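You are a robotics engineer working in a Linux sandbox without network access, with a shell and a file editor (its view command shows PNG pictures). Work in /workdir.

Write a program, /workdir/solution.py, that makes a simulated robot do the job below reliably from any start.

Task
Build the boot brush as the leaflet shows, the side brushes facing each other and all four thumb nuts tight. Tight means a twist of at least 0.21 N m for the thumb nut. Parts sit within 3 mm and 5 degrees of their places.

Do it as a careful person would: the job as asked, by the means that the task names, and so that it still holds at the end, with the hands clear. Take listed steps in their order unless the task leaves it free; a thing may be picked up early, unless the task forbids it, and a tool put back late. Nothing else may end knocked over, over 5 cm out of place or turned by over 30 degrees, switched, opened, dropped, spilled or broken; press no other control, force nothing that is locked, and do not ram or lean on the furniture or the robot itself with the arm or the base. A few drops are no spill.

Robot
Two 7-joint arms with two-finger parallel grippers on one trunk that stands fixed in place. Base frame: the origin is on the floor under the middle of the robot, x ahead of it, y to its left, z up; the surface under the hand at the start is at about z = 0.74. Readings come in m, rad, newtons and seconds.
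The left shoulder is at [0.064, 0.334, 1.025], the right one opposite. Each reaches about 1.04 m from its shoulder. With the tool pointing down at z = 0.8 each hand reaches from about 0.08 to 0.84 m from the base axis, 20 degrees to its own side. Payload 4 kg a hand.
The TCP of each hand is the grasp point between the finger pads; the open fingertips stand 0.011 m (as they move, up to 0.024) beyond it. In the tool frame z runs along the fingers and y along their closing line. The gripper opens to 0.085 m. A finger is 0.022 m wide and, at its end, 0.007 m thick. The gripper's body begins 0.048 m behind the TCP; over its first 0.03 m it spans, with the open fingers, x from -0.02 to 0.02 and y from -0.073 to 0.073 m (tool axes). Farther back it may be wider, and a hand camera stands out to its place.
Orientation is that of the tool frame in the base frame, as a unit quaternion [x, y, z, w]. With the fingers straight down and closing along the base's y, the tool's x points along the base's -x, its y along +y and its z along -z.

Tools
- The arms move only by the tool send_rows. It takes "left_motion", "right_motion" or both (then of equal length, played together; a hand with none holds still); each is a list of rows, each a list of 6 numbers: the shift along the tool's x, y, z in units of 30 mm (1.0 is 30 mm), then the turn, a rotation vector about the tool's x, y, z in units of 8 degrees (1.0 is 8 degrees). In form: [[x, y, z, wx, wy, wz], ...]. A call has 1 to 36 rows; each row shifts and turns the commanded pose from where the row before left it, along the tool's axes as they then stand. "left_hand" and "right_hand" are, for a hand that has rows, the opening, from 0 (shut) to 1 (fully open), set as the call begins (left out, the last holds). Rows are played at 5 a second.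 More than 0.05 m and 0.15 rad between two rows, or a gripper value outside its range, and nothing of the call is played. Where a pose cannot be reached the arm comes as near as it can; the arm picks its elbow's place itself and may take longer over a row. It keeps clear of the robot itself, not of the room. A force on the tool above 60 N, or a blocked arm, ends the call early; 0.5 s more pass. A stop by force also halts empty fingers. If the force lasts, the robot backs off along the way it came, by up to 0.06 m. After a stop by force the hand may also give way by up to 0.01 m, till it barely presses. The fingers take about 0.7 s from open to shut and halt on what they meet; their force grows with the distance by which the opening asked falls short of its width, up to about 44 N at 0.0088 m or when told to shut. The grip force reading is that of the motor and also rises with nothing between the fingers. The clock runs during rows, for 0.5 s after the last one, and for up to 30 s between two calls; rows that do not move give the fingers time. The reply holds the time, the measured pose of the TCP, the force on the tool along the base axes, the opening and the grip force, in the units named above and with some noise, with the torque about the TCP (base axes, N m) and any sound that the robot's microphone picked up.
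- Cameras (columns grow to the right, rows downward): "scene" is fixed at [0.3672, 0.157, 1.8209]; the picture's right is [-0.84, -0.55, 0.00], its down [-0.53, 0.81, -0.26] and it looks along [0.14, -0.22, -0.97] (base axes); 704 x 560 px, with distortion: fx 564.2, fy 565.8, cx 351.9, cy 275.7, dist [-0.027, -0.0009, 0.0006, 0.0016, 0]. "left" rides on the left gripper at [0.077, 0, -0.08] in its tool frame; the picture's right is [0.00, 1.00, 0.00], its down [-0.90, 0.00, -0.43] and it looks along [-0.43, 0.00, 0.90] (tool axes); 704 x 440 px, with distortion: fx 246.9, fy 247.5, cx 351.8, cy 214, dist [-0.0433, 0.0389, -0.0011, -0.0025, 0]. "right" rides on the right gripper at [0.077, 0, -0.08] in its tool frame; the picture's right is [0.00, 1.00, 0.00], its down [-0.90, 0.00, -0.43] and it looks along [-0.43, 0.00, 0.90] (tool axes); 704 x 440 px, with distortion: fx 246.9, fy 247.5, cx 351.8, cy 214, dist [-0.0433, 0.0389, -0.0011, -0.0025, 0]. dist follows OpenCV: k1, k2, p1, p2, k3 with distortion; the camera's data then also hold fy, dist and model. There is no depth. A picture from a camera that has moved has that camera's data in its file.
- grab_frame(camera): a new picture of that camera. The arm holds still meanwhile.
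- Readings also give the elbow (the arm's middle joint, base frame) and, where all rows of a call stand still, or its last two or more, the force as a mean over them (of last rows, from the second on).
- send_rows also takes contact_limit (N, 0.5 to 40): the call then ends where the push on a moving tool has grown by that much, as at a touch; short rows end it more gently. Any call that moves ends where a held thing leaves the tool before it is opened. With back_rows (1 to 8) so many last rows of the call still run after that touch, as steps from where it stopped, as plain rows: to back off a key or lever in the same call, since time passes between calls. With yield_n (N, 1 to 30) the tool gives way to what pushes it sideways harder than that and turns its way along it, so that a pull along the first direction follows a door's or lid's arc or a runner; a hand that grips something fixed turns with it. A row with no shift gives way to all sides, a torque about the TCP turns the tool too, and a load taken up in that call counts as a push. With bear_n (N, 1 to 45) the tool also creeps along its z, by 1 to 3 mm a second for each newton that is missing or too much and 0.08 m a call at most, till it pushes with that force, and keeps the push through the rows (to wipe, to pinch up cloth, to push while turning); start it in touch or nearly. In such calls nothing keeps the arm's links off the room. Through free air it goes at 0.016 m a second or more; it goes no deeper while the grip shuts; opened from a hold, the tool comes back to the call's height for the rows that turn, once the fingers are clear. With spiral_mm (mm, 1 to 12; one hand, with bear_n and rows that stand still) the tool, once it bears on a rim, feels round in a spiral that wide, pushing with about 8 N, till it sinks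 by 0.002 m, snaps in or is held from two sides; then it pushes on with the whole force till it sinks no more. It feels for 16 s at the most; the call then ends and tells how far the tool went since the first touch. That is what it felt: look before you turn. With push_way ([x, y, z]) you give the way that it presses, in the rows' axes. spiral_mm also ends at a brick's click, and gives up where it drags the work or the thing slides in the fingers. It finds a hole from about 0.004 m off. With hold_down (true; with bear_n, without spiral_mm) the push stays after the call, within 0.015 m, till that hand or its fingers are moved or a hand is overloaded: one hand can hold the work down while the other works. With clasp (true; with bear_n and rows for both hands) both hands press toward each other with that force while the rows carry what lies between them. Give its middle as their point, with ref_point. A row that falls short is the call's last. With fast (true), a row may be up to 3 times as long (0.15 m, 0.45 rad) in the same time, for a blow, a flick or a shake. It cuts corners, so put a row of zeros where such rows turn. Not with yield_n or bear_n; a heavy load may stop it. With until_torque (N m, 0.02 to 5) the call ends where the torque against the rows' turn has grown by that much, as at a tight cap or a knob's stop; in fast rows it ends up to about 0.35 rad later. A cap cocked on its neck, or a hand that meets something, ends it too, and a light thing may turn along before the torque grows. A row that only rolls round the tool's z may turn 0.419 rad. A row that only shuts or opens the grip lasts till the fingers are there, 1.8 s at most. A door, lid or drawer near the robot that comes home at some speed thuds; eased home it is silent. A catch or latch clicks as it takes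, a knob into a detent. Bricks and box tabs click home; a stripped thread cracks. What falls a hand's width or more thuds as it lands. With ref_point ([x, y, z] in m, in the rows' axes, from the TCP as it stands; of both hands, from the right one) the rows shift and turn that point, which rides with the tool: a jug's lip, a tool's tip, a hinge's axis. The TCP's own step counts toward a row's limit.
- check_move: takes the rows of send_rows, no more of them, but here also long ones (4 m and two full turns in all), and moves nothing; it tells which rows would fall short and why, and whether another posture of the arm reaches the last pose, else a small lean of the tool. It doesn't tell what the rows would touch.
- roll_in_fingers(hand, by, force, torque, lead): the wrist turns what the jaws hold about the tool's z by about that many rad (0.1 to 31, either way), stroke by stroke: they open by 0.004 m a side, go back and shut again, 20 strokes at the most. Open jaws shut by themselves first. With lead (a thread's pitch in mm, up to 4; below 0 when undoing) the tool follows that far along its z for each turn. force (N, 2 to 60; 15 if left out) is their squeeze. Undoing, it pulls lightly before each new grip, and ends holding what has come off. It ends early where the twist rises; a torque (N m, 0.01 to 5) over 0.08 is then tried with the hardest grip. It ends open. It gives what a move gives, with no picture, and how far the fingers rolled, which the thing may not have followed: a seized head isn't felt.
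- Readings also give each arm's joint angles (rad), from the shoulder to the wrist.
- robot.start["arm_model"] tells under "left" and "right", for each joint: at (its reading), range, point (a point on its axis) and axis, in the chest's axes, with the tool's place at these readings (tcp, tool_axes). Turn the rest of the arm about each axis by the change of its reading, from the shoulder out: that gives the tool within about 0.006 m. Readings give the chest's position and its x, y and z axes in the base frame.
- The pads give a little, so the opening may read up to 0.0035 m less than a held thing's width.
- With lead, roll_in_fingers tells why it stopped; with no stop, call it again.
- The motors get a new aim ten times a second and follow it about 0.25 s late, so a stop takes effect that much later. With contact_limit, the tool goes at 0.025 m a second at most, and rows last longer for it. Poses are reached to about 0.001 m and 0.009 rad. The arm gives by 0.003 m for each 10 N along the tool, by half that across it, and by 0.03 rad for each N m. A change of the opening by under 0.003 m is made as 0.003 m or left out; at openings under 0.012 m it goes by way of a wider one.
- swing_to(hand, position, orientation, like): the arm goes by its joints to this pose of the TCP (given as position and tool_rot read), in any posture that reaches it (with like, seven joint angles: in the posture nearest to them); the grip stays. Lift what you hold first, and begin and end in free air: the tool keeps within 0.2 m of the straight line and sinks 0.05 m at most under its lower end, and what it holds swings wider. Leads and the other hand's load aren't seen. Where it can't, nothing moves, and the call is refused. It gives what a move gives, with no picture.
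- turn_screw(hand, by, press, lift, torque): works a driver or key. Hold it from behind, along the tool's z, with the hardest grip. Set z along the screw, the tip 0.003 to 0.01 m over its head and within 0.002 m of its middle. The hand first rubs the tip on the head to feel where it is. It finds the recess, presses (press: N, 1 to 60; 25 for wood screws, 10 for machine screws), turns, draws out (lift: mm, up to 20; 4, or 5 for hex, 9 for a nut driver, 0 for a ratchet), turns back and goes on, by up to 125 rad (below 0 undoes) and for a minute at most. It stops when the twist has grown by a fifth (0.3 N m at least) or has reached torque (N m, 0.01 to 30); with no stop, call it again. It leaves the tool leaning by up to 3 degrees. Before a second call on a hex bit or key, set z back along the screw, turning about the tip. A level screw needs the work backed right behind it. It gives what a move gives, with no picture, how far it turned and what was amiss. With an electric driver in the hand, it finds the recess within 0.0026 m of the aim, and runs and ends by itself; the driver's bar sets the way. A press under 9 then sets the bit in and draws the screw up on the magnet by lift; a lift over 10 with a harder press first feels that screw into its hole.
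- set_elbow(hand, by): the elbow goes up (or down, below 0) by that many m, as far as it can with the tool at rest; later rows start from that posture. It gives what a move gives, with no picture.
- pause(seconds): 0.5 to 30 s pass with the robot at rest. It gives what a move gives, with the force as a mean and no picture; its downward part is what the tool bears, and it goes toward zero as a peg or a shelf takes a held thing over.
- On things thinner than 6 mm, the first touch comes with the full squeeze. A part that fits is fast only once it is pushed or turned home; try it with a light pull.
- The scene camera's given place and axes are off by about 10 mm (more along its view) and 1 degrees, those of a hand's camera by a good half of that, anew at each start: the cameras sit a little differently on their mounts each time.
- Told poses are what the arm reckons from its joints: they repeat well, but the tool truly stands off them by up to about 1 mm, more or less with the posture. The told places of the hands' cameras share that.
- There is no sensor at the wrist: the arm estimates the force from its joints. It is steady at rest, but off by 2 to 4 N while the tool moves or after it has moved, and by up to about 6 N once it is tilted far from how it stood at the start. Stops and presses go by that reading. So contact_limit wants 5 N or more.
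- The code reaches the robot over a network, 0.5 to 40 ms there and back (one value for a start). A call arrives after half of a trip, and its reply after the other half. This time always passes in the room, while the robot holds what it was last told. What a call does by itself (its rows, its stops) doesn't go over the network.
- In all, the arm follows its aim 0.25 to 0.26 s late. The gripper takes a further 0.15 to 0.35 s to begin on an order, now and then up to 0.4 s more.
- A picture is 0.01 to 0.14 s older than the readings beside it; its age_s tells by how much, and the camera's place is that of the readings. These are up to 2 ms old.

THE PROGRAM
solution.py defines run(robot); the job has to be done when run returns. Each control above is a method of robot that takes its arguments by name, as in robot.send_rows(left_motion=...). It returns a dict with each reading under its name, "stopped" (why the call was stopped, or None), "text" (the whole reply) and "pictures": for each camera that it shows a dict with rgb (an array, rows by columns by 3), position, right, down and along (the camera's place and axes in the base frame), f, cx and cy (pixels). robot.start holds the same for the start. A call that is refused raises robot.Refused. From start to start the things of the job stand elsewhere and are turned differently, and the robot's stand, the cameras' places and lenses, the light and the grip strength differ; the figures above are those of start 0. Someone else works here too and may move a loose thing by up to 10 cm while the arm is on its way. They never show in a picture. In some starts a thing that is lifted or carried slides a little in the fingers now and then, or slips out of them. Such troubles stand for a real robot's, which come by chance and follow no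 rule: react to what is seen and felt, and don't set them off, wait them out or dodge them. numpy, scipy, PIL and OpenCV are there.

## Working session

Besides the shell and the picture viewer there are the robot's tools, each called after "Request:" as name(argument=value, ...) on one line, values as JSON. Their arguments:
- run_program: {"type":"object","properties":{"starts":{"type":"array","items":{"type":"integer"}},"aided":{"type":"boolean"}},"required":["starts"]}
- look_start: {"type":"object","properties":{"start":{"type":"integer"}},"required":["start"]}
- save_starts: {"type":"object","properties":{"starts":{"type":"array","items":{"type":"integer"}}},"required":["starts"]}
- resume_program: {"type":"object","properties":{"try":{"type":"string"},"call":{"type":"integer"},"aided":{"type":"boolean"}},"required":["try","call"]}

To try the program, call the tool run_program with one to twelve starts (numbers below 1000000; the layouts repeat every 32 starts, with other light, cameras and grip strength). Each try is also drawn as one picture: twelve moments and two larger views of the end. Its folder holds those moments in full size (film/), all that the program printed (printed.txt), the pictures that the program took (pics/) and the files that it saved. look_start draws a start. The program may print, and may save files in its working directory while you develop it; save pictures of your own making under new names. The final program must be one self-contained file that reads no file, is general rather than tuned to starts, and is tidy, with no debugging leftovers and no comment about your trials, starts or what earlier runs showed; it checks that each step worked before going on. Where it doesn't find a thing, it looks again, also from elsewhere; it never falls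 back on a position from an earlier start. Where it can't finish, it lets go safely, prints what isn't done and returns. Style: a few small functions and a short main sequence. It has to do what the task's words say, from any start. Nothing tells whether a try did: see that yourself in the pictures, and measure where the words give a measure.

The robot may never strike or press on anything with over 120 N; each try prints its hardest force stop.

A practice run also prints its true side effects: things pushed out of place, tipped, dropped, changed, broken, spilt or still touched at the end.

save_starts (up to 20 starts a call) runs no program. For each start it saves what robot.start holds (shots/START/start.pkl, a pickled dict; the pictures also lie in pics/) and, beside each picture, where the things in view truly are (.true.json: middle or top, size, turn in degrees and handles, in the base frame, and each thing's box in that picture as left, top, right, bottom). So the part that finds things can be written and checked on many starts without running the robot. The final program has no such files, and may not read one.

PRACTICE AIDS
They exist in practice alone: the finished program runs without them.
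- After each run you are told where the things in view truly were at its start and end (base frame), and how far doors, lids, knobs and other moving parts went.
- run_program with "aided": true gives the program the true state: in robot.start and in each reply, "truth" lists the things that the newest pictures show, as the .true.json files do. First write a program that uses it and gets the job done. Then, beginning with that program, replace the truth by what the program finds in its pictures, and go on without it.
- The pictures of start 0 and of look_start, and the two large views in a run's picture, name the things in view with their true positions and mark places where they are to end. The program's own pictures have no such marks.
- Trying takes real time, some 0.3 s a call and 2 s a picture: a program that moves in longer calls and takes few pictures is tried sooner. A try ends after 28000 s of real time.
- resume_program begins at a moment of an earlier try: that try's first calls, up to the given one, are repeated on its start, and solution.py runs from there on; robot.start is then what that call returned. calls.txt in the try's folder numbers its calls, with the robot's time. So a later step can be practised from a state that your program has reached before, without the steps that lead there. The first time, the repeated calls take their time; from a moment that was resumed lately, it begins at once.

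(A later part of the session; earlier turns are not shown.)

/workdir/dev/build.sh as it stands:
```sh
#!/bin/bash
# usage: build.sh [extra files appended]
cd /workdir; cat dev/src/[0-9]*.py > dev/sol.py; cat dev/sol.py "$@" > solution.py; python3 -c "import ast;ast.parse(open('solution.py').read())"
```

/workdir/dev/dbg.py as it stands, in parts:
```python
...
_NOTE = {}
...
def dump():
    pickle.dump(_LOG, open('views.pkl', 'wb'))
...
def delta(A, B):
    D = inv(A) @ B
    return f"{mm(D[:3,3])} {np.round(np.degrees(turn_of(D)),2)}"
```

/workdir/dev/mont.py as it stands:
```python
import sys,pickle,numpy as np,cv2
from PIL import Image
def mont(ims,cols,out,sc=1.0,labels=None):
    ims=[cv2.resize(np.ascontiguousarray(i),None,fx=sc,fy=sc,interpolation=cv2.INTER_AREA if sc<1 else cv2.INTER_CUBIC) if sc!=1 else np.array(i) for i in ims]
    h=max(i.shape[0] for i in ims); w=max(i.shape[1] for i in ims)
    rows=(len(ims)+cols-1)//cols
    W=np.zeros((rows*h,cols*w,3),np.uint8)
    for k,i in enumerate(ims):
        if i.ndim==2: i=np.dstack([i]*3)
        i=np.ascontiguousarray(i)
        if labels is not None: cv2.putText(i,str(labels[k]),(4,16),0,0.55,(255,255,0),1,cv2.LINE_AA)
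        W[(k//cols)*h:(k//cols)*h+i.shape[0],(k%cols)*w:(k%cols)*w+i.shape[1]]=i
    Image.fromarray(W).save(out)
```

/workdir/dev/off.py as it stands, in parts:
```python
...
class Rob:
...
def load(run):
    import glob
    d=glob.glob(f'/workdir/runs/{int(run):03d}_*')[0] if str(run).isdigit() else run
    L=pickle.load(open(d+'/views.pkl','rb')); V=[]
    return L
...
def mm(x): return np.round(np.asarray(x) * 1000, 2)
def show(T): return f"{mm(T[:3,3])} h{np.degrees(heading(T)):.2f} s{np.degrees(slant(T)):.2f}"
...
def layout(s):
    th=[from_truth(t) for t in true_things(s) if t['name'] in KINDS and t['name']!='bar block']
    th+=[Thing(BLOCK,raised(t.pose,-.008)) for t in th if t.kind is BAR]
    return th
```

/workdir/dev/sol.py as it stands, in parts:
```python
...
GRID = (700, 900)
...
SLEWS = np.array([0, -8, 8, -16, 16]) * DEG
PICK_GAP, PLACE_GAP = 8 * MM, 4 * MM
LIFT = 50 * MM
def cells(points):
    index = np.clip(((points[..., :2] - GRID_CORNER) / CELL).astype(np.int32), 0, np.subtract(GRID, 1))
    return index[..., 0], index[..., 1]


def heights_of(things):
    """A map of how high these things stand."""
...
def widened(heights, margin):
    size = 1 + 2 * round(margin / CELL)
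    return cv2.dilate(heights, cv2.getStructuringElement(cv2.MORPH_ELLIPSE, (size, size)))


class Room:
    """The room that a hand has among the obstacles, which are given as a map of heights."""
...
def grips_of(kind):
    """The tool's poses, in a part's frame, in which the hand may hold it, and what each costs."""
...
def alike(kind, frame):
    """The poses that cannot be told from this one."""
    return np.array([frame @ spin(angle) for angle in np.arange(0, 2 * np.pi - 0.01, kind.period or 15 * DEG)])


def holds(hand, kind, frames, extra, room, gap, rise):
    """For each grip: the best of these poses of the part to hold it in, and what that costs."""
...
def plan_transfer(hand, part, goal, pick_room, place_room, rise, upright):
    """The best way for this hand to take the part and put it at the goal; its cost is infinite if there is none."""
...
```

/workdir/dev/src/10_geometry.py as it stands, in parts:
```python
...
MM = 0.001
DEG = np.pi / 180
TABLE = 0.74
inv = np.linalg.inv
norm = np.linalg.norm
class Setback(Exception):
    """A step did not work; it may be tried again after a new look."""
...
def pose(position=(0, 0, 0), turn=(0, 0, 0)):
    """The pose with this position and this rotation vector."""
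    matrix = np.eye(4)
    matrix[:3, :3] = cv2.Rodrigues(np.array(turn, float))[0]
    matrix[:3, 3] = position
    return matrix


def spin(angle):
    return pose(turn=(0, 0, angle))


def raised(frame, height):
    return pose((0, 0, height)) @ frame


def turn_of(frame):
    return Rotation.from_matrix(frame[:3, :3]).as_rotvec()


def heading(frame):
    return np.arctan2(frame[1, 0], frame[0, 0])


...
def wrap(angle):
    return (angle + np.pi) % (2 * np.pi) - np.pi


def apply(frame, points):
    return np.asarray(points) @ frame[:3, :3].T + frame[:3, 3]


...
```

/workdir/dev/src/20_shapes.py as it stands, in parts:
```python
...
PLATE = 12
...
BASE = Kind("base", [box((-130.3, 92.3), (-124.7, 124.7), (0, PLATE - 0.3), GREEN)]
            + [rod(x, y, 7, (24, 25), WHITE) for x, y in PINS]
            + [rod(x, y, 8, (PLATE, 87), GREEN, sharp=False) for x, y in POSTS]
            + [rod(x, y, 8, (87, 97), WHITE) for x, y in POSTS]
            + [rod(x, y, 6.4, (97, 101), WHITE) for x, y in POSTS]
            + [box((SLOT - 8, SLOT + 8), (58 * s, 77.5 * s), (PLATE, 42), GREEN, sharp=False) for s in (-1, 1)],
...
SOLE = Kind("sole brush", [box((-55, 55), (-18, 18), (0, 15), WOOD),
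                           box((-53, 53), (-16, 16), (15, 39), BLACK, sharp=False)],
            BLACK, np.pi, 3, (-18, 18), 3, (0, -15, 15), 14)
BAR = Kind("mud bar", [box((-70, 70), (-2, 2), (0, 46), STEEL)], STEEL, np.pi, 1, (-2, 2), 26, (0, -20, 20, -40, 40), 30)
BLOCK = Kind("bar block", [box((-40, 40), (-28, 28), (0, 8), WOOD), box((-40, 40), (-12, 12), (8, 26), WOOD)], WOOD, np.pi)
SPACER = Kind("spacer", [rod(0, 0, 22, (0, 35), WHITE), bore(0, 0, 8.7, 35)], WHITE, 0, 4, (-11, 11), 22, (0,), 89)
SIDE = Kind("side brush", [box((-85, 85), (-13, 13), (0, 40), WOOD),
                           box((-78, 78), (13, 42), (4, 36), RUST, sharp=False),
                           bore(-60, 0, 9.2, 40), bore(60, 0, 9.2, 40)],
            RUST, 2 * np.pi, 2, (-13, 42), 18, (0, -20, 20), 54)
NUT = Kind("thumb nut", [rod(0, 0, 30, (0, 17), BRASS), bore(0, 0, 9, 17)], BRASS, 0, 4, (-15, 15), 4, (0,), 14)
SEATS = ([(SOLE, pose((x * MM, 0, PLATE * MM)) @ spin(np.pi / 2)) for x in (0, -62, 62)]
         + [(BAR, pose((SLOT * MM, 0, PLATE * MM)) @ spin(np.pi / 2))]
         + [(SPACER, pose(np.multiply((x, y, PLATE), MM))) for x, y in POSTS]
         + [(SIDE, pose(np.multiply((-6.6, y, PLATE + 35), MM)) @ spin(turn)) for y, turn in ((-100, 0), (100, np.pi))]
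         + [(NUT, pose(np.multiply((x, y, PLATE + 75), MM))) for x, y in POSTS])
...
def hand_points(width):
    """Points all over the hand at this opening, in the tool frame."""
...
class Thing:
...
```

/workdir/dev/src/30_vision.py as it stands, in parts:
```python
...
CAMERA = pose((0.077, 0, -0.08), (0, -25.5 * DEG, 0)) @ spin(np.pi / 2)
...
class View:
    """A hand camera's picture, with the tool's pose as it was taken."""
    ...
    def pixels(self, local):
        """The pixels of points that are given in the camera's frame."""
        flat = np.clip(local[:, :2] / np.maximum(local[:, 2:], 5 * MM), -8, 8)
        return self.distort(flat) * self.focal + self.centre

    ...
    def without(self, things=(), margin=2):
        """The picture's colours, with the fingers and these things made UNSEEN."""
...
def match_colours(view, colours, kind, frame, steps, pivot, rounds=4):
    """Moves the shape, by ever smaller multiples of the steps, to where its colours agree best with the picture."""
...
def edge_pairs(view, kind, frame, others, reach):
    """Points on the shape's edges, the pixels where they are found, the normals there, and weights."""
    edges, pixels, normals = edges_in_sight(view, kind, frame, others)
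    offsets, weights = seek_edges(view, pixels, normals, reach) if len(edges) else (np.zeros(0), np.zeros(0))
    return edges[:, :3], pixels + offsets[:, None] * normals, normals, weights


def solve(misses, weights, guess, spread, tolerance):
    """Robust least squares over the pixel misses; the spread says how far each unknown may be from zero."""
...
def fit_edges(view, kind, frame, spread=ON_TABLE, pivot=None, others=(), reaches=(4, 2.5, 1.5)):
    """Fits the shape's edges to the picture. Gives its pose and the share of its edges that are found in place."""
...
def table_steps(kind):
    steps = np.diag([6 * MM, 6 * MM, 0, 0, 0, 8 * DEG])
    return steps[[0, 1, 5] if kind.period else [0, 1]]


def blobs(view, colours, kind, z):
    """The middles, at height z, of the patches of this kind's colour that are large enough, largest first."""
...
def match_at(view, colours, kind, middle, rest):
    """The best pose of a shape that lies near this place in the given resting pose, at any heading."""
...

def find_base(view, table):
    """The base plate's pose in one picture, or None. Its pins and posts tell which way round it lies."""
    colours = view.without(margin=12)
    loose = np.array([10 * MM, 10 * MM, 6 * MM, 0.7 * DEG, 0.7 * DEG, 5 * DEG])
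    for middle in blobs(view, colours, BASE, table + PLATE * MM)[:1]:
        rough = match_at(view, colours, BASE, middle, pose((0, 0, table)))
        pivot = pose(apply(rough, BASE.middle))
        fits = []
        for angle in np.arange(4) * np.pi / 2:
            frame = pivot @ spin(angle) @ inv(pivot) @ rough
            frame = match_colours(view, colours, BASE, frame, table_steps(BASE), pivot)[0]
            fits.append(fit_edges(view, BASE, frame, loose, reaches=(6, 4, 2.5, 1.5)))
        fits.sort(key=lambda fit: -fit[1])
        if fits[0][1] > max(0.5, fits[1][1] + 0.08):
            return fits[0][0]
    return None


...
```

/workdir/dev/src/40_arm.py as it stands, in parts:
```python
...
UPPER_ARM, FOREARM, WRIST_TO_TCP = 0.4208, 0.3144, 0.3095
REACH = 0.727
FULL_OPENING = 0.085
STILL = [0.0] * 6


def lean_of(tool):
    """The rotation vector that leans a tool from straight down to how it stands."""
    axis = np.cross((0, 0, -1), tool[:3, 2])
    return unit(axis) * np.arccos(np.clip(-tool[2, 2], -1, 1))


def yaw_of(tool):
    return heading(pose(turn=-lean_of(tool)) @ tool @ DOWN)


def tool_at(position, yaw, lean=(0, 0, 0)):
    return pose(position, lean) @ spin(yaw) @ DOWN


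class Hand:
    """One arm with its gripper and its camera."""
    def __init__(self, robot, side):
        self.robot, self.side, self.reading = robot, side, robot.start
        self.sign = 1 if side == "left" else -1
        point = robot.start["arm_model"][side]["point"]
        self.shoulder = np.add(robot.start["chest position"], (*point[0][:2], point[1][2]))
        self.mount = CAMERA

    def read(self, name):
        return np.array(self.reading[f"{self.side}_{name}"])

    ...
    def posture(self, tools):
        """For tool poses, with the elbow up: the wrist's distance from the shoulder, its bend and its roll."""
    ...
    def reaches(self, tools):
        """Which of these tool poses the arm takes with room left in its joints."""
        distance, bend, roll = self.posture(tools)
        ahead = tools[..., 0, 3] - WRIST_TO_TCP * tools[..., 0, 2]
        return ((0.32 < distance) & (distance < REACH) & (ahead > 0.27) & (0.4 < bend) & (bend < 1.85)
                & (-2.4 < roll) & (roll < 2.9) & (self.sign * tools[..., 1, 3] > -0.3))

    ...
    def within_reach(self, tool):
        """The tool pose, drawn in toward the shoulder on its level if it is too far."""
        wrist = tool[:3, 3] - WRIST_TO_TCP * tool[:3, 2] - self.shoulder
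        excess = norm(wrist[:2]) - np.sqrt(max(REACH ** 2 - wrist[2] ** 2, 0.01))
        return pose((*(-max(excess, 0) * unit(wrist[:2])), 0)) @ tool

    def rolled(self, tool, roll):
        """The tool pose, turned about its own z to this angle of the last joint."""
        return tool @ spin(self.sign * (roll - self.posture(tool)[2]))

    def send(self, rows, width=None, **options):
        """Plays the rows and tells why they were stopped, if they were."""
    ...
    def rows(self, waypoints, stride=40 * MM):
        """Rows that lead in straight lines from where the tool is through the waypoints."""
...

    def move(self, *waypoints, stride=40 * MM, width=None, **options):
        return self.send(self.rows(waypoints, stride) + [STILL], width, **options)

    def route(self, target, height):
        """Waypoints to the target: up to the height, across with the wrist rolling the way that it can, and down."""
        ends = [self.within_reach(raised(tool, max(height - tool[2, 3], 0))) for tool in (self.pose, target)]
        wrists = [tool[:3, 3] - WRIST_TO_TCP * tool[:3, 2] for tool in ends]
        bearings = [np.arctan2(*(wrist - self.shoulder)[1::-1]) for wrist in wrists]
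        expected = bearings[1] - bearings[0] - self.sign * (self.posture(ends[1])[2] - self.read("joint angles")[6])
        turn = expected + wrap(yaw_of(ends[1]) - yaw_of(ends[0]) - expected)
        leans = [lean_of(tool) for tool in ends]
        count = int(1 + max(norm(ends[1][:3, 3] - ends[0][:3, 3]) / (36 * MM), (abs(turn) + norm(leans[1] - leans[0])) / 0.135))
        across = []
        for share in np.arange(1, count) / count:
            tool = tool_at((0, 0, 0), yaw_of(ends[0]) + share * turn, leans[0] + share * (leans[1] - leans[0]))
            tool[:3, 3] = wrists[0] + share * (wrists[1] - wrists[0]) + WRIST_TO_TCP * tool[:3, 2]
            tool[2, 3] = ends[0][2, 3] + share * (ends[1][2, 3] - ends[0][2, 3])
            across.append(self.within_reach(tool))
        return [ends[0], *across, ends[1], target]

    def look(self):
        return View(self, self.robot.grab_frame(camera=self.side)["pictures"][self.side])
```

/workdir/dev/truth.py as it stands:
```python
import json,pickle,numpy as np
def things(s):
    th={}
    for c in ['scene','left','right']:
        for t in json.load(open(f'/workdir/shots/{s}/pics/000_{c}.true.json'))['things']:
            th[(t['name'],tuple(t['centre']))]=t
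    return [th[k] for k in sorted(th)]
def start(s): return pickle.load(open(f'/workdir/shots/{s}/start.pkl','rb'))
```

```bash
cd /workdir/dev; cat > t12.py <<'E'
from off import *
for s in (4,5,6,8,10,11,16,23,24,25,27,31):
    st=start(s); H=[Hand(Rob(st),x) for x in('left','right')]; th=layout(s); base=[t for t in th if t.kind is BASE][0]
    print(s,show(base.pose))
    for part in [t for t in th if t.kind is SOLE]:
        room=Room(heights_of([t for t in th if t is not part])); line='   '+show(part.pose)
        starts=np.concatenate([alike(SOLE,part.pose@spin(x)) for x in SLEWS])
        for h in H:
            c=holds(h,SOLE,starts,0,room,PICK_GAP,LIFT)[1]; ok=np.isfinite(c); le=np.degrees(np.arccos(-grips_of(SOLE)[0][:,2,2])).round()
            line+=f' {h.side} {sorted(set(le[ok].astype(int).tolist()))}'
        print(line)
    line='   seats'
    for k,seat in SEATS[:3]:
        room=Room(heights_of(th+[Thing(SOLE,base.pose@q) for _,q in SEATS[:3] if q is not seat]))
        for h in H:
            c=holds(h,SOLE,alike(SOLE,base.pose@seat),0,room,PLACE_GAP,.024)[1]; ok=np.isfinite(c)
            line+=f' {h.side} {sorted(set(le[ok].astype(int).tolist()))}'
        line+=' |'
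    print(line)
E
python3 t12.py
```

```text
4 [553.99 -56.9  740.  ] h-84.00 s0.00
   [475. 303. 740.] h60.00 s0.00 left [0, 15, 25, 35, 45, 55] right [15, 25, 55]
   [676. 278. 740.] h-93.00 s0.00 left [0, 15, 25, 35, 45, 55] right [35, 45]
   [782.  65. 740.] h-164.00 s0.00 left [15, 25, 35, 45] right [25, 35, 45]
   seats left [0] right [0] | left [0] right [0] | left [0] right [0] |
5 [566.86  35.32 740.  ] h7.00 s0.00
   [413. 359. 740.] h112.00 s0.00 left [15, 25, 35, 45, 55] right []
   [529. 390. 740.] h-92.00 s0.00 left [0, 15, 25, 35, 45, 55] right []
   [710. 237. 740.] h-163.00 s0.00 left [0, 15, 25, 35, 45] right [25, 35, 45]
   seats left [0] right [0] | left [0] right [0] | left [0] right [0] |
6 [ 599.26 -167.24  740.  ] h-16.00 s0.00
   [499. 253. 740.] h-138.00 s0.00 left [0, 15, 25, 35, 45, 55] right [0, 15, 25, 35, 45]
   [509. 125. 740.] h170.00 s0.00 left [0, 15, 25, 35, 45] right [0, 15, 25, 35, 45]
   [840. 191. 740.] h66.00 s0.00 left [35, 45, 55] right [45, 55]
   seats left [] right [0] | left [0] right [0] | left [] right [0] |
8 [657.1    1.01 740.  ] h-174.00 s0.00
   [570. 264. 740.] h-68.00 s0.00 left [0, 15, 25, 35, 45, 55] right [15, 25, 35, 45]
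   [623. 450. 740.] h56.00 s0.00 left [0, 15, 25, 35, 45] right []
   [766. 336. 740.] h31.00 s0.00 left [0, 15, 25, 35, 45] right []
   seats left [0] right [0] | left [] right [] | left [0] right [0] |
10 [630.33 108.   740.  ] h89.00 s0.00
   [434. 430. 740.] h-160.00 s0.00 left [0, 15, 25, 35, 45] right []
   [577. 386. 740.] h-164.00 s0.00 left [0, 15, 25, 35, 45] right []
   [837. 353. 740.] h-68.00 s0.00 left [25, 35, 45, 55] right []
   seats left [0] right [0] | left [0] right [0] | left [0] right [] |
11 [617.  50. 740.] h0.00 s0.00
   [535. 496. 740.] h-154.00 s0.00 left [0, 15, 25, 35] right []
   [616. 330. 740.] h74.00 s0.00 left [0, 15, 25, 35, 45, 55] right []
   [817. 354. 740.] h-97.00 s0.00 left [25, 35, 45] right []
   seats left [0] right [0] | left [0] right [0] | left [0] right [0] |
16 [558.67  40.   740.  ] h91.00 s0.00
   [492. 355. 740.] h-147.00 s0.00 left [0, 15, 25, 35, 45, 55] right []
   [697. 349. 740.] h-54.00 s0.00 left [0, 15, 25, 35, 45, 55] right []
   [775. 113. 740.] h103.00 s0.00 left [15, 25, 35, 45, 55] right [55]
   seats left [0] right [0] | left [0] right [0] | left [0] right [0] |
23 [563.97  55.99 740.  ] h3.00 s0.00
   [414. 435. 740.] h66.00 s0.00 left [0, 15, 25, 35, 45, 55] right []
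   [640. 481. 740.] h-109.00 s0.00 left [0, 15, 25, 35, 45] right []
   [747.  58. 740.] h-102.00 s0.00 left [15, 25, 35, 45, 55] right [15, 25, 35, 45, 55]
   seats left [0] right [0] | left [0] right [0] | left [0] right [0] |
24 [ 730. -192.  740.] h0.00 s0.00
   [533. -11. 740.] h-65.00 s0.00 left [0, 15, 25, 35, 45, 55] right [0, 15, 25, 35, 45, 55]
   [594. 230. 740.] h-63.00 s0.00 left [0, 15, 25, 35, 45, 55] right [15, 25, 35, 45, 55]
   [747. 104. 740.] h-174.00 s0.00 left [0, 15, 25, 35, 45] right [15, 25, 35, 45, 55]
   seats left [] right [0] | left [] right [0] | left [] right [] |
25 [567.  50. 740.] h0.00 s0.00
   [457. 420. 740.] h1.00 s0.00 left [0, 15, 25, 35, 45] right []
   [731.  97. 740.] h-73.00 s0.00 left [0, 15, 25, 35, 45, 55] right [35, 45, 55]
   [809. 326. 740.] h118.00 s0.00 left [15, 25, 35, 45, 55] right []
   seats left [0] right [0] | left [0] right [0] | left [0] right [0] |
27 [615.    48.67 740.  ] h-1.00 s0.00
   [443. 222. 740.] h-96.00 s0.00 left [0, 15, 25, 35, 45, 55] right [0, 15, 25, 35, 45, 55]
   [474. 400. 740.] h-60.00 s0.00 left [0, 15, 25, 35, 45, 55] right []
   [824.  74. 740.] h-138.00 s0.00 left [25, 35, 45, 55] right [25, 35, 45, 55]
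   seats left [0] right [0] | left [0] right [0] | left [0] right [0] |
31 [492.  33. 740.] h180.00 s0.00
   [415. 383. 740.] h74.00 s0.00 left [15, 25, 35, 45, 55] right []
   [524. 409. 740.] h82.00 s0.00 left [0, 15, 25, 35, 45, 55] right []
   [703. 111. 740.] h83.00 s0.00 left [0, 15, 25, 35, 45, 55] right [15, 25, 35, 45, 55]
   seats left [0] right [0] | left [0] right [0] | left [0] right [0] |
```

```bash
cd /workdir/dev; cat > t13.py <<'E'
from off import *
def within(H,frame,kinds):
    ok=True
    for kind,seat in SEATS:
        if kind not in kinds: continue
        g,c=grips_of(kind); g=g[c<1e-6]
        tools=(alike(kind,frame@seat)[None]@g[:,None]).reshape(-1,4,4)
        ok&=any((h.reaches(tools)&h.reaches(raised(tools,(kind.entry+10)*MM))).any() for h in H)
    return ok
for s in range(32):
    st=start(s); H=[Hand(Rob(st),x) for x in('left','right')]; th=layout(s); base=[t for t in th if t.kind is BASE][0]
    others=widened(heights_of([t for t in th if t is not base]),.010)>TABLE+.001
    line=f'{s} {show(base.pose)}'; show_=False
    for kinds in ((SOLE,NUT),(SOLE,NUT,BAR)):
        if within(H,base.pose,kinds): line+=' ok'; continue
        show_=True
        sh=sorted(product(np.arange(-.15,.02,.005),np.arange(-.12,.121,.005)),key=lambda d:np.hypot(*d)); first=None
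        for d in sh:
            f=pose((*d,0))@base.pose
            if within(H,f,kinds):
                if first is None: first=d
                sw=np.zeros(GRID,np.uint8); c=np.r_[apply(f,BASE.solids[0].corners),apply(base.pose,BASE.solids[0].corners)]
                cv2.fillConvexPoly(sw,cv2.convexHull(np.stack(cells(c)[::-1],1).astype(np.int32)),1)
                if not (others&(sw>0)).any(): line+=f' first {mm(first)} free {mm(d)} nearx {c[:,0].min():.3f}'; break
        else: line+=f' first {mm(first)} blocked'
    if show_: print(line)
E
python3 t13.py
```

```text
2 [632.34  70.01 740.  ] h-92.00 s0.00 first [-30.  15.] free [-20.  40.] nearx 0.484 first [-30.  15.] free [-20.  40.] nearx 0.484
8 [657.1    1.01 740.  ] h-174.00 s0.00 first [-15.   0.] free [-15.   0.] nearx 0.537 first [-60.  20.] free [-60.  20.] nearx 0.492
10 [630.33 108.   740.  ] h89.00 s0.00 first [-20.  10.] free [-20.  10.] nearx 0.483 first [-20.  10.] free [-20.  10.] nearx 0.483
13 [619.49  19.73 740.  ] h-167.00 s0.00 ok first [-10.  10.] free [-10.  10.] nearx 0.492
17 [596.73 -23.51 740.  ] h-103.00 s0.00 first [-10.  10.] free [-10.  10.] nearx 0.444 first [-10.  10.] free [-10.  10.] nearx 0.444
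24 [ 730. -192.  740.] h0.00 s0.00 first [-50. -20.] free [-50. -20.] nearx 0.550 first [-50. -20.] free [-50. -20.] nearx 0.550
```

```bash
cd /workdir; python3 - <<'E'
p='dev/src/40_arm.py'; s=open(p).read()
a=s.index('    def move(self'); 
s=s[:a]+'''    def move(self, *waypoints, stride=40 * MM, width=None, **options):
        return self.send(self.rows(waypoints, stride) + [STILL], width, **options)

    def grip(self, width):
        self.send([STILL] * 5, width)

    def aloft(self, tool):
        """The tool pose, raised till the hand and its load pass over everything, and kept within reach."""
        points = hand_points(0)
        if self.load:
            points = np.r_[points, apply(self.load.pose, self.load.kind.corners)]
        return self.within_reach(raised(tool, max(CARRY_LEVEL - apply(tool, points)[:, 2].min(), 0)))

    def route(self, target):
        """Waypoints to the target: up, across with the wrist rolling the way that it can, and down."""
        ends = [self.aloft(self.pose), self.aloft(target)]
        wrists = [tool[:3, 3] - WRIST_TO_TCP * tool[:3, 2] for tool in ends]
        bearings = [np.arctan2(*(wrist - self.shoulder)[1::-1]) for wrist in wrists]
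        expected = bearings[1] - bearings[0] - self.sign * (self.posture(ends[1])[2] - self.read("joint angles")[6])
        turn = expected + wrap(yaw_of(ends[1]) - yaw_of(ends[0]) - expected)
        leans = [lean_of(tool) for tool in ends]
        count = int(1 + max(norm(ends[1][:3, 3] - ends[0][:3, 3]) / (36 * MM), (abs(turn) + norm(leans[1] - leans[0])) / 0.135))
        across = []
        for share in np.arange(1, count) / count:
            tool = tool_at((0, 0, 0), yaw_of(ends[0]) + share * turn, leans[0] + share * (leans[1] - leans[0]))
            tool[:3, 3] = wrists[0] + share * (wrists[1] - wrists[0]) + WRIST_TO_TCP * tool[:3, 2]
            tool[2, 3] = ends[0][2, 3] + share * (ends[1][2, 3] - ends[0][2, 3])
            across.append(self.aloft(tool))
        return [ends[0], *across, ends[1], target]

    def travel(self, target, width=None):
        stopped = self.move(*self.route(target), width=width)
        if stopped:
            raise Setback(f"the {self.side} arm was stopped on its way: {stopped}")

    def is_near(self, tool, distance, angle):
        return norm(tool[:3, 3] - self.pose[:3, 3]) < distance and norm(turn_of(inv(tool) @ self.pose)) < angle

    def look(self):
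        return View(self, self.robot.grab_frame(camera=self.side)["pictures"][self.side])


'''
s=s.replace("        self.mount = CAMERA\n","        self.mount = CAMERA\n        self.load = None    # the part that it holds, with its pose in the tool's frame\n")
s=s.replace("FULL_OPENING = 0.085\n","FULL_OPENING = 0.085\nCARRY_LEVEL = TABLE + 116 * MM\n")
open(p,'w').write(s)

p='dev/src/30_vision.py'; s=open(p).read()
a=s.index('def find_base(')
s=s[:a]+'''def find_base(view):
    """The base plate's pose in one picture, or None. Its pins and posts tell which way round it lies."""
    colours = view.without(margin=12)
    loose = np.array([10 * MM, 10 * MM, 6 * MM, 0.7 * DEG, 0.7 * DEG, 5 * DEG])
    for middle in blobs(view, colours, BASE, TABLE + PLATE * MM)[:1]:
        rough = match_at(view, colours, BASE, middle, pose((0, 0, TABLE)))
        pivot = pose(apply(rough, BASE.middle))
        fits = []
        for angle in np.arange(4) * np.pi / 2:
            frame = pivot @ spin(angle) @ inv(pivot) @ rough
            frame = match_colours(view, colours, BASE, frame, table_steps(BASE), pivot)[0]
            fits.append(fit_edges(view, BASE, frame, loose, reaches=(6, 4, 2.5, 1.5)))
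        fits.sort(key=lambda fit: -fit[1])
        if fits[0][1] > max(0.5, fits[1][1] + 0.08):
            return fits[0][0]
    return None


def fit_mount(views, bases):
    """The camera's true place on the hand, the base's pose and the miss in pixels, from a first fit in each view."""
    base = pose((*bases[0][:2, 3], TABLE)) @ spin(heading(bases[0]))
    spread = np.r_[[8 * MM] * 3, [0.7 * DEG] * 3, 30 * MM, 30 * MM, 0, 0, 0, 5 * DEG]
    step, told = np.zeros(12), views[0].hand.mount

    def misses(trial):
        mount, frame = told @ pose(trial[:3], trial[3:6]), base @ pose(trial[6:9], trial[9:])
        return np.concatenate([((view.pixels(apply(inv(view.tool @ mount) @ frame, points)) - found) * normals).sum(1)
                               for view, (points, found, normals, _) in zip(views, pairs)])

    pairs = [edge_pairs(view, BASE, frame, (), 1.5) for view, frame in zip(views, bases)]
    for tolerance in (30, 5, 1.5, 1):
        step = solve(misses, np.concatenate([pair[3] for pair in pairs]), step, spread, tolerance)
    return told @ pose(step[:3], step[3:6]), base @ pose(step[6:9], step[9:]), np.median(abs(misses(step)))


'''
open(p,'w').write(s)
E
cat > dev/e3.py <<'E'
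def true_layout(reading):
    KINDS={'boot brush base':BASE,'sole brush':SOLE,'mud bar':BAR,'post spacer':SPACER,'side brush':SIDE,'thumb nut':NUT}
    out=[]
    for t in reading['truth']:
        if t['name'] not in KINDS: continue
        k=KINDS[t['name']]; yaw=np.radians(t['yaw']+{BASE:90,SIDE:-90,BLOCK:90}.get(k,0)); f=spin(yaw)
        f[:2,3]=np.array(t['centre'][:2])-apply(f,k.middle)[:2]; f[2,3]=t['foot_top_z'][0]; out.append(Thing(k,f))
    return out
def info(hand,tag):
    r=hand.reading
    print(f"  {tag}: t{r['time']:.0f} tcp{mm(hand.pose[:3,3])} w{hand.width*1000:.1f} F{hand.read('force')} T{hand.read('torque')} gf{hand.read('grasp_force')} stop={r['stopped']}", '|', ' '.join(l for l in r['text'].split('\n') if not l.startswith(('left_','right_','time','chest','truth')))[:300])
def snap(hand,name):
    r=hand.robot.grab_frame(camera=hand.side); _NOTE['n']=name; _NOTE['truth']=r.get('truth'); _NOTE['load']=hand.load and (hand.load.kind.name,hand.load.pose.copy())
    return View(hand,r['pictures'][hand.side]), r
def park(hand):
    t=hand.rolled(tool_at((0.42, hand.sign*0.47, 1.05), np.pi), 0.3)
    if not hand.is_near(t,0.03,3): hand.travel(t)
MOUNTS={'left':CAMERA @ pose(np.array([-1.51,-2.09,-2.19])*MM, np.array([.07,.24,-.74])*DEG),'right':CAMERA @ pose(np.array([9.02,5.31,0.71])*MM, np.array([-.79,.37,.19])*DEG)}
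def calibrate(hand, base):
    mid = apply(base, BASE.middle)
    above = hand.within_reach(tool_at((*mid[:2], TABLE+0.17), 0)); views=[]
    for t in [hand.rolled(above, roll) for roll in (2.5, 1.0, -0.5, -2.0)]+[hand.rolled(pose((-0.03,hand.sign*0.12,0.03))@above,-2.0)]:
        hand.travel(t); views.append(snap(hand,'cal')[0])
    bases=[find_base(v) for v in views]; good=[k for k,b in enumerate(bases) if b is not None]
    hand.mount,frame,miss=fit_mount([views[k] for k in good],[bases[k] for k in good]); print('mount',hand.side,good,delta(CAMERA,hand.mount),show(frame),miss)
    return frame
def run(robot):
    try:
        H=[Hand(robot,'left'),Hand(robot,'right')]
        th=true_layout(robot.start); base=[t for t in th if t.kind is BASE][0]; loose=[t for t in th if t is not base]
        loose+=[Thing(BLOCK,raised(t.pose,-.008)) for t in th if t.kind is BAR]; fixed=[base]
        for h,o in (H[::-1],H):
            park(o); calibrate(h,base.pose)
        for kind,seat in SEATS[:11]:
            goal=base.pose@seat
            def plans(parts,hands): 
                return min((plan_transfer(h,part,goal,room,room,(kind.entry+10)*MM,kind is NUT) for part in parts for room in [Room(heights_of([t for t in loose+fixed if t is not part]))] for h in hands),key=lambda p:p.cost)
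            p=plans([t for t in loose if t.kind is kind],H); h=p.hand; part=p.part
            print(kind.name,h.side,p.cost,show(part.pose)); park(H[1-H.index(h)])
            for k in range(4):
                h.travel(raised(p.start@p.grip,0.06),kind.width+2*PICK_GAP) if not h.is_near(raised(p.start@p.grip,0.06),.01,.1) else None
                v,r=snap(h,'pre'); now=min((t for t in true_layout(r) if t.kind is kind),key=lambda t:norm(t.middle-part.middle))
                moved=norm(now.middle-part.middle)>.004; part.pose=now.pose
                others=[t for t in loose+fixed if t is not part]
                part.pose,q=fit_edges(v,kind,part.pose,others=others); print('  pre',delta(now.pose,part.pose),q,moved)
                p=plans([part],[h])
                if not moved: break
            pick=p.start@p.grip
            h.move(raised(pick,.045),pick,contact_limit=10); info(h,'down')
            h.grip(0); info(h,'shut')
            h.load=Thing(kind,inv(h.pose)@p.start); h.load.pose[1,3]=inv(p.grip)[1,3]; loose.remove(part)
            h.travel(raised(p.goal@p.grip,(kind.entry+10)*MM)); info(h,'hover')
            v,r=snap(h,'hover')
            f,q=fit_edges(v,kind,h.pose@h.load.pose,np.array([3*MM,.5*MM,1*MM,.3*DEG,2*DEG,.5*DEG]),h.pose,reaches=(8,4,2.5,1.5))
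            print('  inhand',delta(h.load.pose,inv(h.pose)@f),q,[(t['centre'],t['yaw'],t['tilt']) for t in r['truth'] if norm(np.subtract(t['centre'],apply(f,kind.middle)))<.02],mm(apply(f,kind.middle)))
            h.load.pose=inv(h.pose)@f
            b,q=fit_edges(v,BASE,base.pose,others=fixed[1:]+[Thing(kind,f)]+loose); print('  base',delta(base.pose,b),q)
            goal=b@inv(base.pose)@p.goal; base.pose=b
            target=goal@inv(h.load.pose)
            h.move(raised(target,(kind.entry+5)*MM)); print('  err',delta(raised(target,(kind.entry+5)*MM),h.pose))
            h.move(raised(target,-1*MM),stride=4*MM,contact_limit=10); info(h,'seat'); print('  err',mm(h.pose[:3,3]-target[:3,3]))
            if kind is NUT: break
            h.grip(kind.width+2*PLACE_GAP); h.load=None; fixed.append(Thing(kind,goal))
            h.move(h.aloft(raised(h.pose,.03))); v,r=snap(h,'after')
            print('  after',[(t['centre'],t['yaw'],t['tilt']) for t in r['truth'] if norm(np.subtract(t['centre'],apply(goal,kind.middle)))<.03],mm(apply(goal,kind.middle)))
    except Exception: _tb.print_exc()
    finally: dump()
E
dev/build.sh dev/dbg.py dev/e3.py
```

```text
(no output)
```

Request:
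run_program(starts=[0], aided=true)

```text
start 0: the program ran to its end; ended at 237 s after 116 calls; force stops 0; side effects: none; picture: runs/012_start0/film.png
truly, at the start (base frame, m): boot brush base middle [0.501, -0.104, 0.79], turned -89.0 degrees; sole brush middle [0.426, 0.264, 0.759], turned -88.0 degrees; sole brush middle [0.708, 0.025, 0.759], turned -165.0 degrees; sole brush middle [0.64, 0.133, 0.759], turned -108.0 degrees; mud bar middle [0.741, 0.193, 0.771], turned -111.0 degrees; side brush middle [0.496, 0.093, 0.76], turned -90.0 degrees; side brush middle [0.662, -0.306, 0.76], turned -89.0 degrees; post spacer middle [0.544, -0.424, 0.757], turned 162.0 degrees; post spacer middle [0.435, -0.346, 0.757], turned -158.0 degrees; post spacer middle [0.489, -0.369, 0.757], turned 11.0 degrees; post spacer middle [0.618, -0.495, 0.757], turned 11.0 degrees; thumb nut middle [0.646, -0.438, 0.748], turned 176.0 degrees; thumb nut middle [0.787, -0.433, 0.748], turned -120.0 degrees; thumb nut middle [0.701, -0.514, 0.748], turned -31.0 degrees; thumb nut middle [0.419, -0.438, 0.748], turned 122.0 degrees
truly, at the end (base frame, m): boot brush base middle [0.501, -0.104, 0.79], turned -89.0 degrees; sole brush middle [0.519, -0.104, 0.773], turned -88.0 degrees; sole brush middle [0.582, -0.102, 0.773], turned 91.0 degrees; sole brush middle [0.458, -0.105, 0.773], turned -89.0 degrees; mud bar middle [0.405, -0.1, 0.791], turned -88.0 degrees; side brush middle [0.494, 0.085, 0.76], turned -103.0 degrees; side brush middle [0.662, -0.306, 0.76], turned -89.0 degrees; post spacer middle [0.454, -0.205, 0.771], turned -80.0 degrees; post spacer middle [0.571, -0.003, 0.771], turned -163.0 degrees; post spacer middle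 [0.451, -0.005, 0.771], turned 110.0 degrees; post spacer middle [0.574, -0.203, 0.771], turned 45.0 degrees; thumb nut middle [0.646, -0.438, 0.748], turned 176.0 degrees; thumb nut middle [0.787, -0.433, 0.748], turned -120.0 degrees; thumb nut middle [0.701, -0.514, 0.748], turned -31.0 degrees; thumb nut middle [0.419, -0.438, 0.748], turned 122.0 degrees; bar block middle [0.739, 0.194, 0.753], turned -20.0 degrees
d by as much as was asked; the commanded pose now lies on the row's line, as far along as the tool got | right joints allow a turn about the tool's z of: [4.363, -3.142] stopped in row 7 (right hand): the force on the tool changed by as much as was asked; the commanded pose now lies on the row's line, as far along as the tool got
  err [-0.77  0.48 74.65]
  after [([0.574, -0.203, 0.771], 45.0, 0)] [ 576.33 -202.88  769.5 ]
spacer right 0.15720289465382573 [ 435. -346.  740.] h-158.00 s0.00
  pre [-1.2   0.45  0.  ] [ 0.    0.   -1.29] 0.9302325581395349 False
  down: t208 tcp[ 437.3 -345.4  787.1] w38.4 F[-0.9  1.5  1. ] T[-0.29 -0.06  0.04] gf0.1 stop=None | right joints allow a turn about the tool's z of: [4.538, -3.84]
  shut: t210 tcp[ 437.3 -345.5  787.1] w22.0 F[-1.   1.6  1. ] T[-0.31 -0.06  0.03] gf43.4 stop=None | right joints allow a turn about the tool's z of: [4.538, -3.84]
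  hover: t214 tcp[573.1  -2.7 897. ] w22.0 F[-0.7  0.1  0.4] T[-0.04 -0.07 -0.08] gf43.3 stop=None | right joints allow a turn about the tool's z of: [3.142, -3.84]
  inhand [-0.4   0.27 -0.83] [-0.03  0.29 -0.  ] 0.8170731707317073 [([0.571, -0.004, 0.867], -163.0, 1)] [571.32  -2.99 866.59]
  base [-0.68 -0.49  0.  ] [ 0.    0.   -0.02] 0.5724137931034483
  err [-0.11 -0.24 -0.36] [ 0.18 -0.03  0.19]
  seat: t221 tcp[572.8  -1.8 801.4] w22.0 F[-5.4  2.8  6.4] T[-0.18 -0.09 -0.03] gf43.5 stop=None | right joints allow a turn about the tool's z of: [3.316, -3.84]
  err [-0.18  1.5   1.46]
  after [([0.571, -0.003, 0.771], -163.0, 0)] [571.7   -3.43 769.5 ]
side brush right 0.09248773601619881 [496.  107.5 740. ] h-180.00 s0.00
  pre [-0.86  0.31  0.  ] [ 0.    0.   -0.36] 1.0 False
  down: t234 tcp[496.6  92.4 778.2] w70.7 F[-0.3 -0.4  0.3] T[ 0.05 -0.05  0.05] gf0.2 stop=None | right joints allow a turn about the tool's z of: [5.934, -1.222]
  shut: t235 tcp[496.6  92.3 778.4] w55.1 F[-0.1 -0.4  0.2] T[0.08 0.02 0.04] gf43.0 stop=None | right joints allow a turn about the tool's z of: [5.934, -1.222]
Traceback (most recent call last):
  File "solution.py", line 823, in run
    h.travel(raised(p.goal@p.grip,(kind.entry+10)*MM)); info(h,'hover')
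    ~~~~~~~~^^^^^^^^^^^^^^^^^^^^^^^^^^^^^^^^^^^^^^^^^^
  File "solution.py", line 639, in travel
    raise Setback(f"the {self.side} arm was stopped on its way: {stopped}")
<run_path>.Setback: the right arm was stopped on its way: stopped in row 7 (right hand): the held thing left the tool; the commanded pose is now the measured one
```

```bash
cd /workdir; cat runs/012_start0/printed.txt | sed 's/| .*//' | cut -c1-200 | head -95; cat runs/012_start0/calls.txt | tail -5
```

```text
mount right [0, 1, 2, 3, 4] [8.31 4.96 1.83] [-0.72  0.58  0.15] [ 520.17 -103.29  740.  ] h1.06 s0.00 0.5377769934476022
mount left [0, 1, 2, 3, 4] [-0.92 -1.97 -2.31] [ 0.13  0.11 -0.66] [ 519.63 -103.68  740.  ] h1.06 s0.00 0.4976518957235241
sole brush left 0.02732264850187691 [426. 264. 740.] h-88.00 s0.00
  pre [0.48 0.72 0.  ] [ 0.    0.   -1.13] 0.7857142857142857 False
  down: t63 tcp[426.9 263.4 766.5] w52.4 F[ 0.7  0.3 -0.2] T[ 0.13 -0.07  0.04] gf0.0 stop=None 
  shut: t65 tcp[426.9 263.3 766.6] w36.1 F[ 1.2  0.1 -0.1] T[ 0.19  0.04 -0.02] gf43.5 stop=None 
  hover: t69 tcp[ 519.4 -103.9  802.4] w36.1 F[ 0.3  0.2 -0.8] T[ 0.02 -0.21 -0.05] gf43.6 stop=None 
  inhand [ 0.24 -0.06 -0.27] [-0.03  0.73  0.31] 1.0 [([0.501, -0.104, 0.79], -89.0, 0), ([0.519, -0.104, 0.795], -89.0, 0)] [ 519.42 -103.15  795.03]
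  base [-0.33 -0.52  0.  ] [0.   0.   0.14] 0.5333333333333333
  err [-0.61  0.04  0.37] [ 0.04 -0.08  0.04]
  seat: t72 tcp[ 519.9 -105.   790.1] w36.1 F[-0.4  1.   0.6] T[-0.12 -0.23 -0.13] gf44.1 stop=stopped in row 5 (left hand): the force on the tool changed by as much as was asked; the commanded pose n
  err [ 0.25  0.02 11.24]
  after [([0.501, -0.104, 0.79], -89.0, 0), ([0.519, -0.104, 0.773], -88.0, 0)] [ 519.68 -104.19  771.5 ]
sole brush left 0.1851657756216411 [640. 133. 740.] h-108.00 s0.00
  pre [-0.51  1.12  0.  ] [ 0.    0.   -0.87] 0.7619047619047619 False
  down: t82 tcp[641.8 133.3 766.4] w52.1 F[ 0.7 -1.2  0.2] T[ 0.22  0.   -0.21] gf0.1 stop=None 
  shut: t84 tcp[641.6 133.5 766.7] w36.1 F[ 1.4 -0.3 -0.7] T[ 0.02  0.02 -0.3 ] gf43.8 stop=None 
  hover: t88 tcp[ 456.8 -105.2  802.7] w36.1 F[-0.4  0.5 -0.2] T[-0.06 -0.04  0.02] gf43.6 stop=None 
  inhand [-0.28  0.13 -0.42] [ 0.03  1.02 -0.14] 1.0 [([0.457, -0.106, 0.795], -89.0, 0)] [ 456.66 -105.65  795.08]
  base [0.53 0.46 0.  ] [ 0.   0.  -0.3] 0.5833333333333334
  err [-0.07 -0.07  0.13] [ 0.24 -0.03 -0.32]
  seat: t91 tcp[ 458.  -104.9  781.1] w36.1 F[-2.8  2.6  3.5] T[-0.13 -0.21 -0.2 ] gf43.9 stop=None 
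  err [-0.33 -0.53  1.97]
  after [([0.458, -0.105, 0.773], -89.0, 0)] [ 458.2  -104.63  771.5 ]
sole brush left 0.39967347710134504 [708.  25. 740.] h-165.00 s0.00
  pre [-0.17  0.32  0.  ] [0.   0.   0.76] 0.8333333333333334 False
  down: t102 tcp[708.7  25.  767.4] w52.1 F[ 1.1  1.8 -0.7] T[-0.24 -0.11 -0.06] gf0.0 stop=None 
  shut: t104 tcp[708.7  25.  767.2] w36.1 F[ 0.3  1.6 -0.8] T[-0.28 -0.06 -0.29] gf43.2 stop=None 
  hover: t109 tcp[ 581.7 -102.7  802.9] w36.1 F[ 1.   2.3 -1.5] T[-0.28  0.15 -0.06] gf43.3 stop=None 
  inhand [ 0.2   0.14 -0.54] [ 0.02  0.67 -0.1 ] 0.9761904761904762 [([0.582, -0.102, 0.795], 91.0, 0)] [ 581.44 -101.74  794.66]
  base [-0.96  2.63  0.  ] [0.   0.   0.56] 0.85
  err [-0.11 -0.21  0.43] [0.11 0.03 0.37]
  seat: t112 tcp[ 582.  -102.5  781.4] w36.1 F[ 1.3 -1.7  2. ] T[-0.11 -0.02  0.06] gf43.5 stop=None 
  err [ 0.5  -1.88  1.67]
  after [([0.582, -0.102, 0.773], 91.0, 0)] [581.18 -99.6  771.5 ]
mud bar left 0.12045003687744953 [741. 193. 748.] h-111.00 s0.00
  pre [ 0.08 -0.65  0.  ] [0.   0.   0.91] 0.6091954022988506 False
  down: t122 tcp[740.6 193.2 799.1] w20.1 F[-0.6  1.2  0.2] T[-0.1  -0.17 -0.12] gf0.1 stop=None 
  shut: t124 tcp[740.7 193.2 799.2] w4.2 F[-0.5  0.9  0.2] T[-0.05 -0.23 -0.12] gf40.2 stop=None 
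  hover: t128 tcp[ 405.4 -104.6  843.5] w4.2 F[-0.4  0.5 -2.5] T[-0.24 -0.13 -0.02] gf40.5 stop=None 
  inhand [-4.39 -0.12 -0.11] [ 0.04  1.29 -0.32] 0.6133333333333333 [([0.405, -0.105, 0.815], -89.0, 0)] [ 405.65 -108.5   815.17]
  base [ 0.03 -0.28  0.  ] [0.   0.   0.27] 0.27722772277227725
  err [-0.46  0.5   0.4 ] [-0.28 -0.08 -0.14]
  seat: t132 tcp[ 404.8 -101.6  818.6] w4.2 F[-0.9  0.  -0.8] T[ 0.22 -0.04 -0.21] gf40.3 stop=stopped in row 8 (left hand): the force on the tool changed by as much as was asked; the commanded pose n
  err [ 0.08 -0.25 15.21]
  after [([0.405, -0.1, 0.791], -88.0, 12)] [ 405.08 -104.72  775.  ]
spacer right 0.31308256416358166 [ 544. -424.  740.] h162.00 s0.00
  pre [-1.17 -0.29  0.  ] [ 0.   0.  -6.8] 0.8604651162790697 False
  down: t146 tcp[ 549.4 -423.5  788.9] w38.4 F[-0.6  1.1  1. ] T[-0.22  0.07  0.25] gf0.1 stop=None 
  shut: t148 tcp[ 549.4 -423.5  789. ] w21.7 F[-0.4  1.2  1.5] T[-0.22  0.08  0.25] gf44.3 stop=None 
  hover: t153 tcp[ 453.4 -199.5  899.6] w21.7 F[-1.  -0.5  0.7] T[0.05 0.07 0.02] gf43.5 stop=None 
  inhand [ 1.09 -0.24 -0.68] [ 0.05 -0.52 -0.04] 0.7407407407407407 [([0.455, -0.204, 0.868], -82.0, 0)] [ 455.92 -204.12  867.43]
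  base [ 1.65 -2.02  0.  ] [ 0.    0.   -0.56] 0.7623762376237624
  err [ 0.1  -0.18  0.31] [ 0.13  0.07 -0.05]
  seat: t156 tcp[ 454.2 -200.5  887.9] w21.7 F[-1.2 -0.5  1.5] T[-0.04 -0.06  0.04] gf43.4 stop=stopped in row 5 (right hand): the force on the tool changed by as much as was asked; the commanded pose
  err [ 0.03 -0.28 86.17]
  after [([0.454, -0.205, 0.771], -80.0, 0)] [ 456.29 -204.63  769.5 ]
spacer right 0.15715090814726695 [ 489. -369.  740.] h11.00 s0.00
  pre [ 1.84 -0.05  0.  ] [ 0.    0.   -0.99] 0.9767441860465116 False
  down: t167 tcp[ 490.6 -368.5  787.7] w38.4 F[-1.5 -0.5 -0.3] T[ 0.06 -0.3   0.06] gf0.1 stop=None 
  shut: t169 tcp[ 490.7 -368.5  787.7] w22.0 F[-1.4 -0.4 -0.3] T[ 0.06 -0.29  0.06] gf43.2 stop=None 
  hover: t173 tcp[453.2  -4.4 897.3] w21.7 F[-0.9 -0.2  1.1] T[-0.11 -0.11  0.14] gf43.1 stop=None 
  inhand [ 0.83 -0.14 -0.28] [-0.03 -0.48  0.  ] 0.7108433734939759 [([0.452, -0.005, 0.867], 112.0, 0)] [452.93  -5.11 866.82]
  base [ 0.6  -0.41  0.  ] [0.   0.   0.12] 0.8151260504201681
  err [-0.22 -0.71 -0.22] [-0.08  0.04  0.28]
  seat: t180 tcp[451.9  -3.7 801.4] w21.7 F[-2.5  1.   1.7] T[-0.03  0.04  0.07] gf43.6 stop=stopped in row 25 (right hand): the force on the tool changed by as much as was asked; the commanded pose n
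  err [-1.11  1.16  1.42]
  after [([0.451, -0.005, 0.771], 110.0, 0)] [452.82  -5.21 769.5 ]
spacer right 0.15154050479839073 [ 618. -495.  740.] h11.00 s0.00
  pre [1.19 0.02 0.  ] [ 0.    0.   -1.04] 0.9302325581395349 False
  down: t191 tcp[ 619.3 -494.9  786.9] w38.4 F[-1.3  0.7  1.2] T[-0.22 -0.09  0.03] gf0.1 stop=None 
  shut: t193 tcp[ 619.1 -494.8  788.1] w21.3 F[-0.9  0.8  1.1] T[-0.18 -0.04  0.01] gf43.9 stop=None 
  hover: t196 tcp[ 578.7 -202.4  898.2] w21.3 F[-0.9  0.2  0. ] T[-0.06  0.08  0.02] gf43.6 stop=None 
  inhand [ 0.51 -0.47 -1.05] [-0.1  -0.08 -0.01] 0.782051282051282 [([0.577, -0.203, 0.867], 61.0, 1)] [ 577.88 -202.59  866.56]
  base [-0.6  -0.19  0.  ] [ 0.    0.   -0.09] 0.7796610169491526
  err [-0.55 -0.26  0.04] [ 0.09 -0.21  0.06]
  seat: t199 tcp[ 575.9 -202.2  875.8] w21.3 F[-3.1  1.2  2. ] T[-0.07 -0.11  0.1 ] gf43.2 stop=stopped in row 7 (right hand): the force on the tool changed by as much as was asked; the commanded pose
  err [-0.77  0.48 74.65]
  after [([0.574, -0.203, 0.771], 45.0, 0)] [ 576.33 -202.88  769.5 ]
spacer right 0.15720289465382573 [ 435. -346.  740.] h-158.00 s0.00
  pre [-1.2   0.45  0.  ] [ 0.    0.   -1.29] 0.9302325581395349 False
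  down: t208 tcp[ 437.3 -345.4  787.1] w38.4 F[-0.9  1.5  1. ] T[-0.29 -0.06  0.04] gf0.1 stop=None 
  shut: t210 tcp[ 437.3 -345.5  787.1] w22.0 F[-1.   1.6  1. ] T[-0.31 -0.06  0.03] gf43.4 stop=None 
  hover: t214 tcp[573.1  -2.7 897. ] w22.0 F[-0.7  0.1  0.4] T[-0.04 -0.07 -0.08] gf43.3 stop=None 
  inhand [-0.4   0.27 -0.83] [-0.03  0.29 -0.  ] 0.8170731707317073 [([0.571, -0.004, 0.867], -163.0, 1)] [571.32  -2.99 866.59]
  base [-0.68 -0.49  0.  ] [ 0.    0.   -0.02] 0.5724137931034483
  err [-0.11 -0.24 -0.36] [ 0.18 -0.03  0.19]
  seat: t221 tcp[572.8  -1.8 801.4] w22.0 F[-5.4  2.8  6.4] T[-0.18 -0.09 -0.03] gf43.5 stop=None 
  err [-0.18  1.5   1.46]
  after [([0.571, -0.003, 0.771], -163.0, 0)] [571.7   -3.43 769.5 ]
side brush right 0.09248773601619881 [496.  107.5 740. ] h-180.00 s0.00
  pre [-0.86  0.31  0.  ] [ 0.    0.   -0.36] 1.0 False
  down: t234 tcp[496.6  92.4 778.2] w70.7 F[-0.3 -0.4  0.3] T[ 0.05 -0.05  0.05] gf0.2 stop=None 
  shut: t235 tcp[496.6  92.3 778.4] w55.1 F[-0.1 -0.4  0.2] T[0.08 0.02 0.04] gf43.0 stop=None 
Traceback (most recent call last):
112 230.2 s send_rows
113 230.2 s grab_frame
114 233.5 s send_rows
115 235.4 s send_rows
116 237.2 s send_rows
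```

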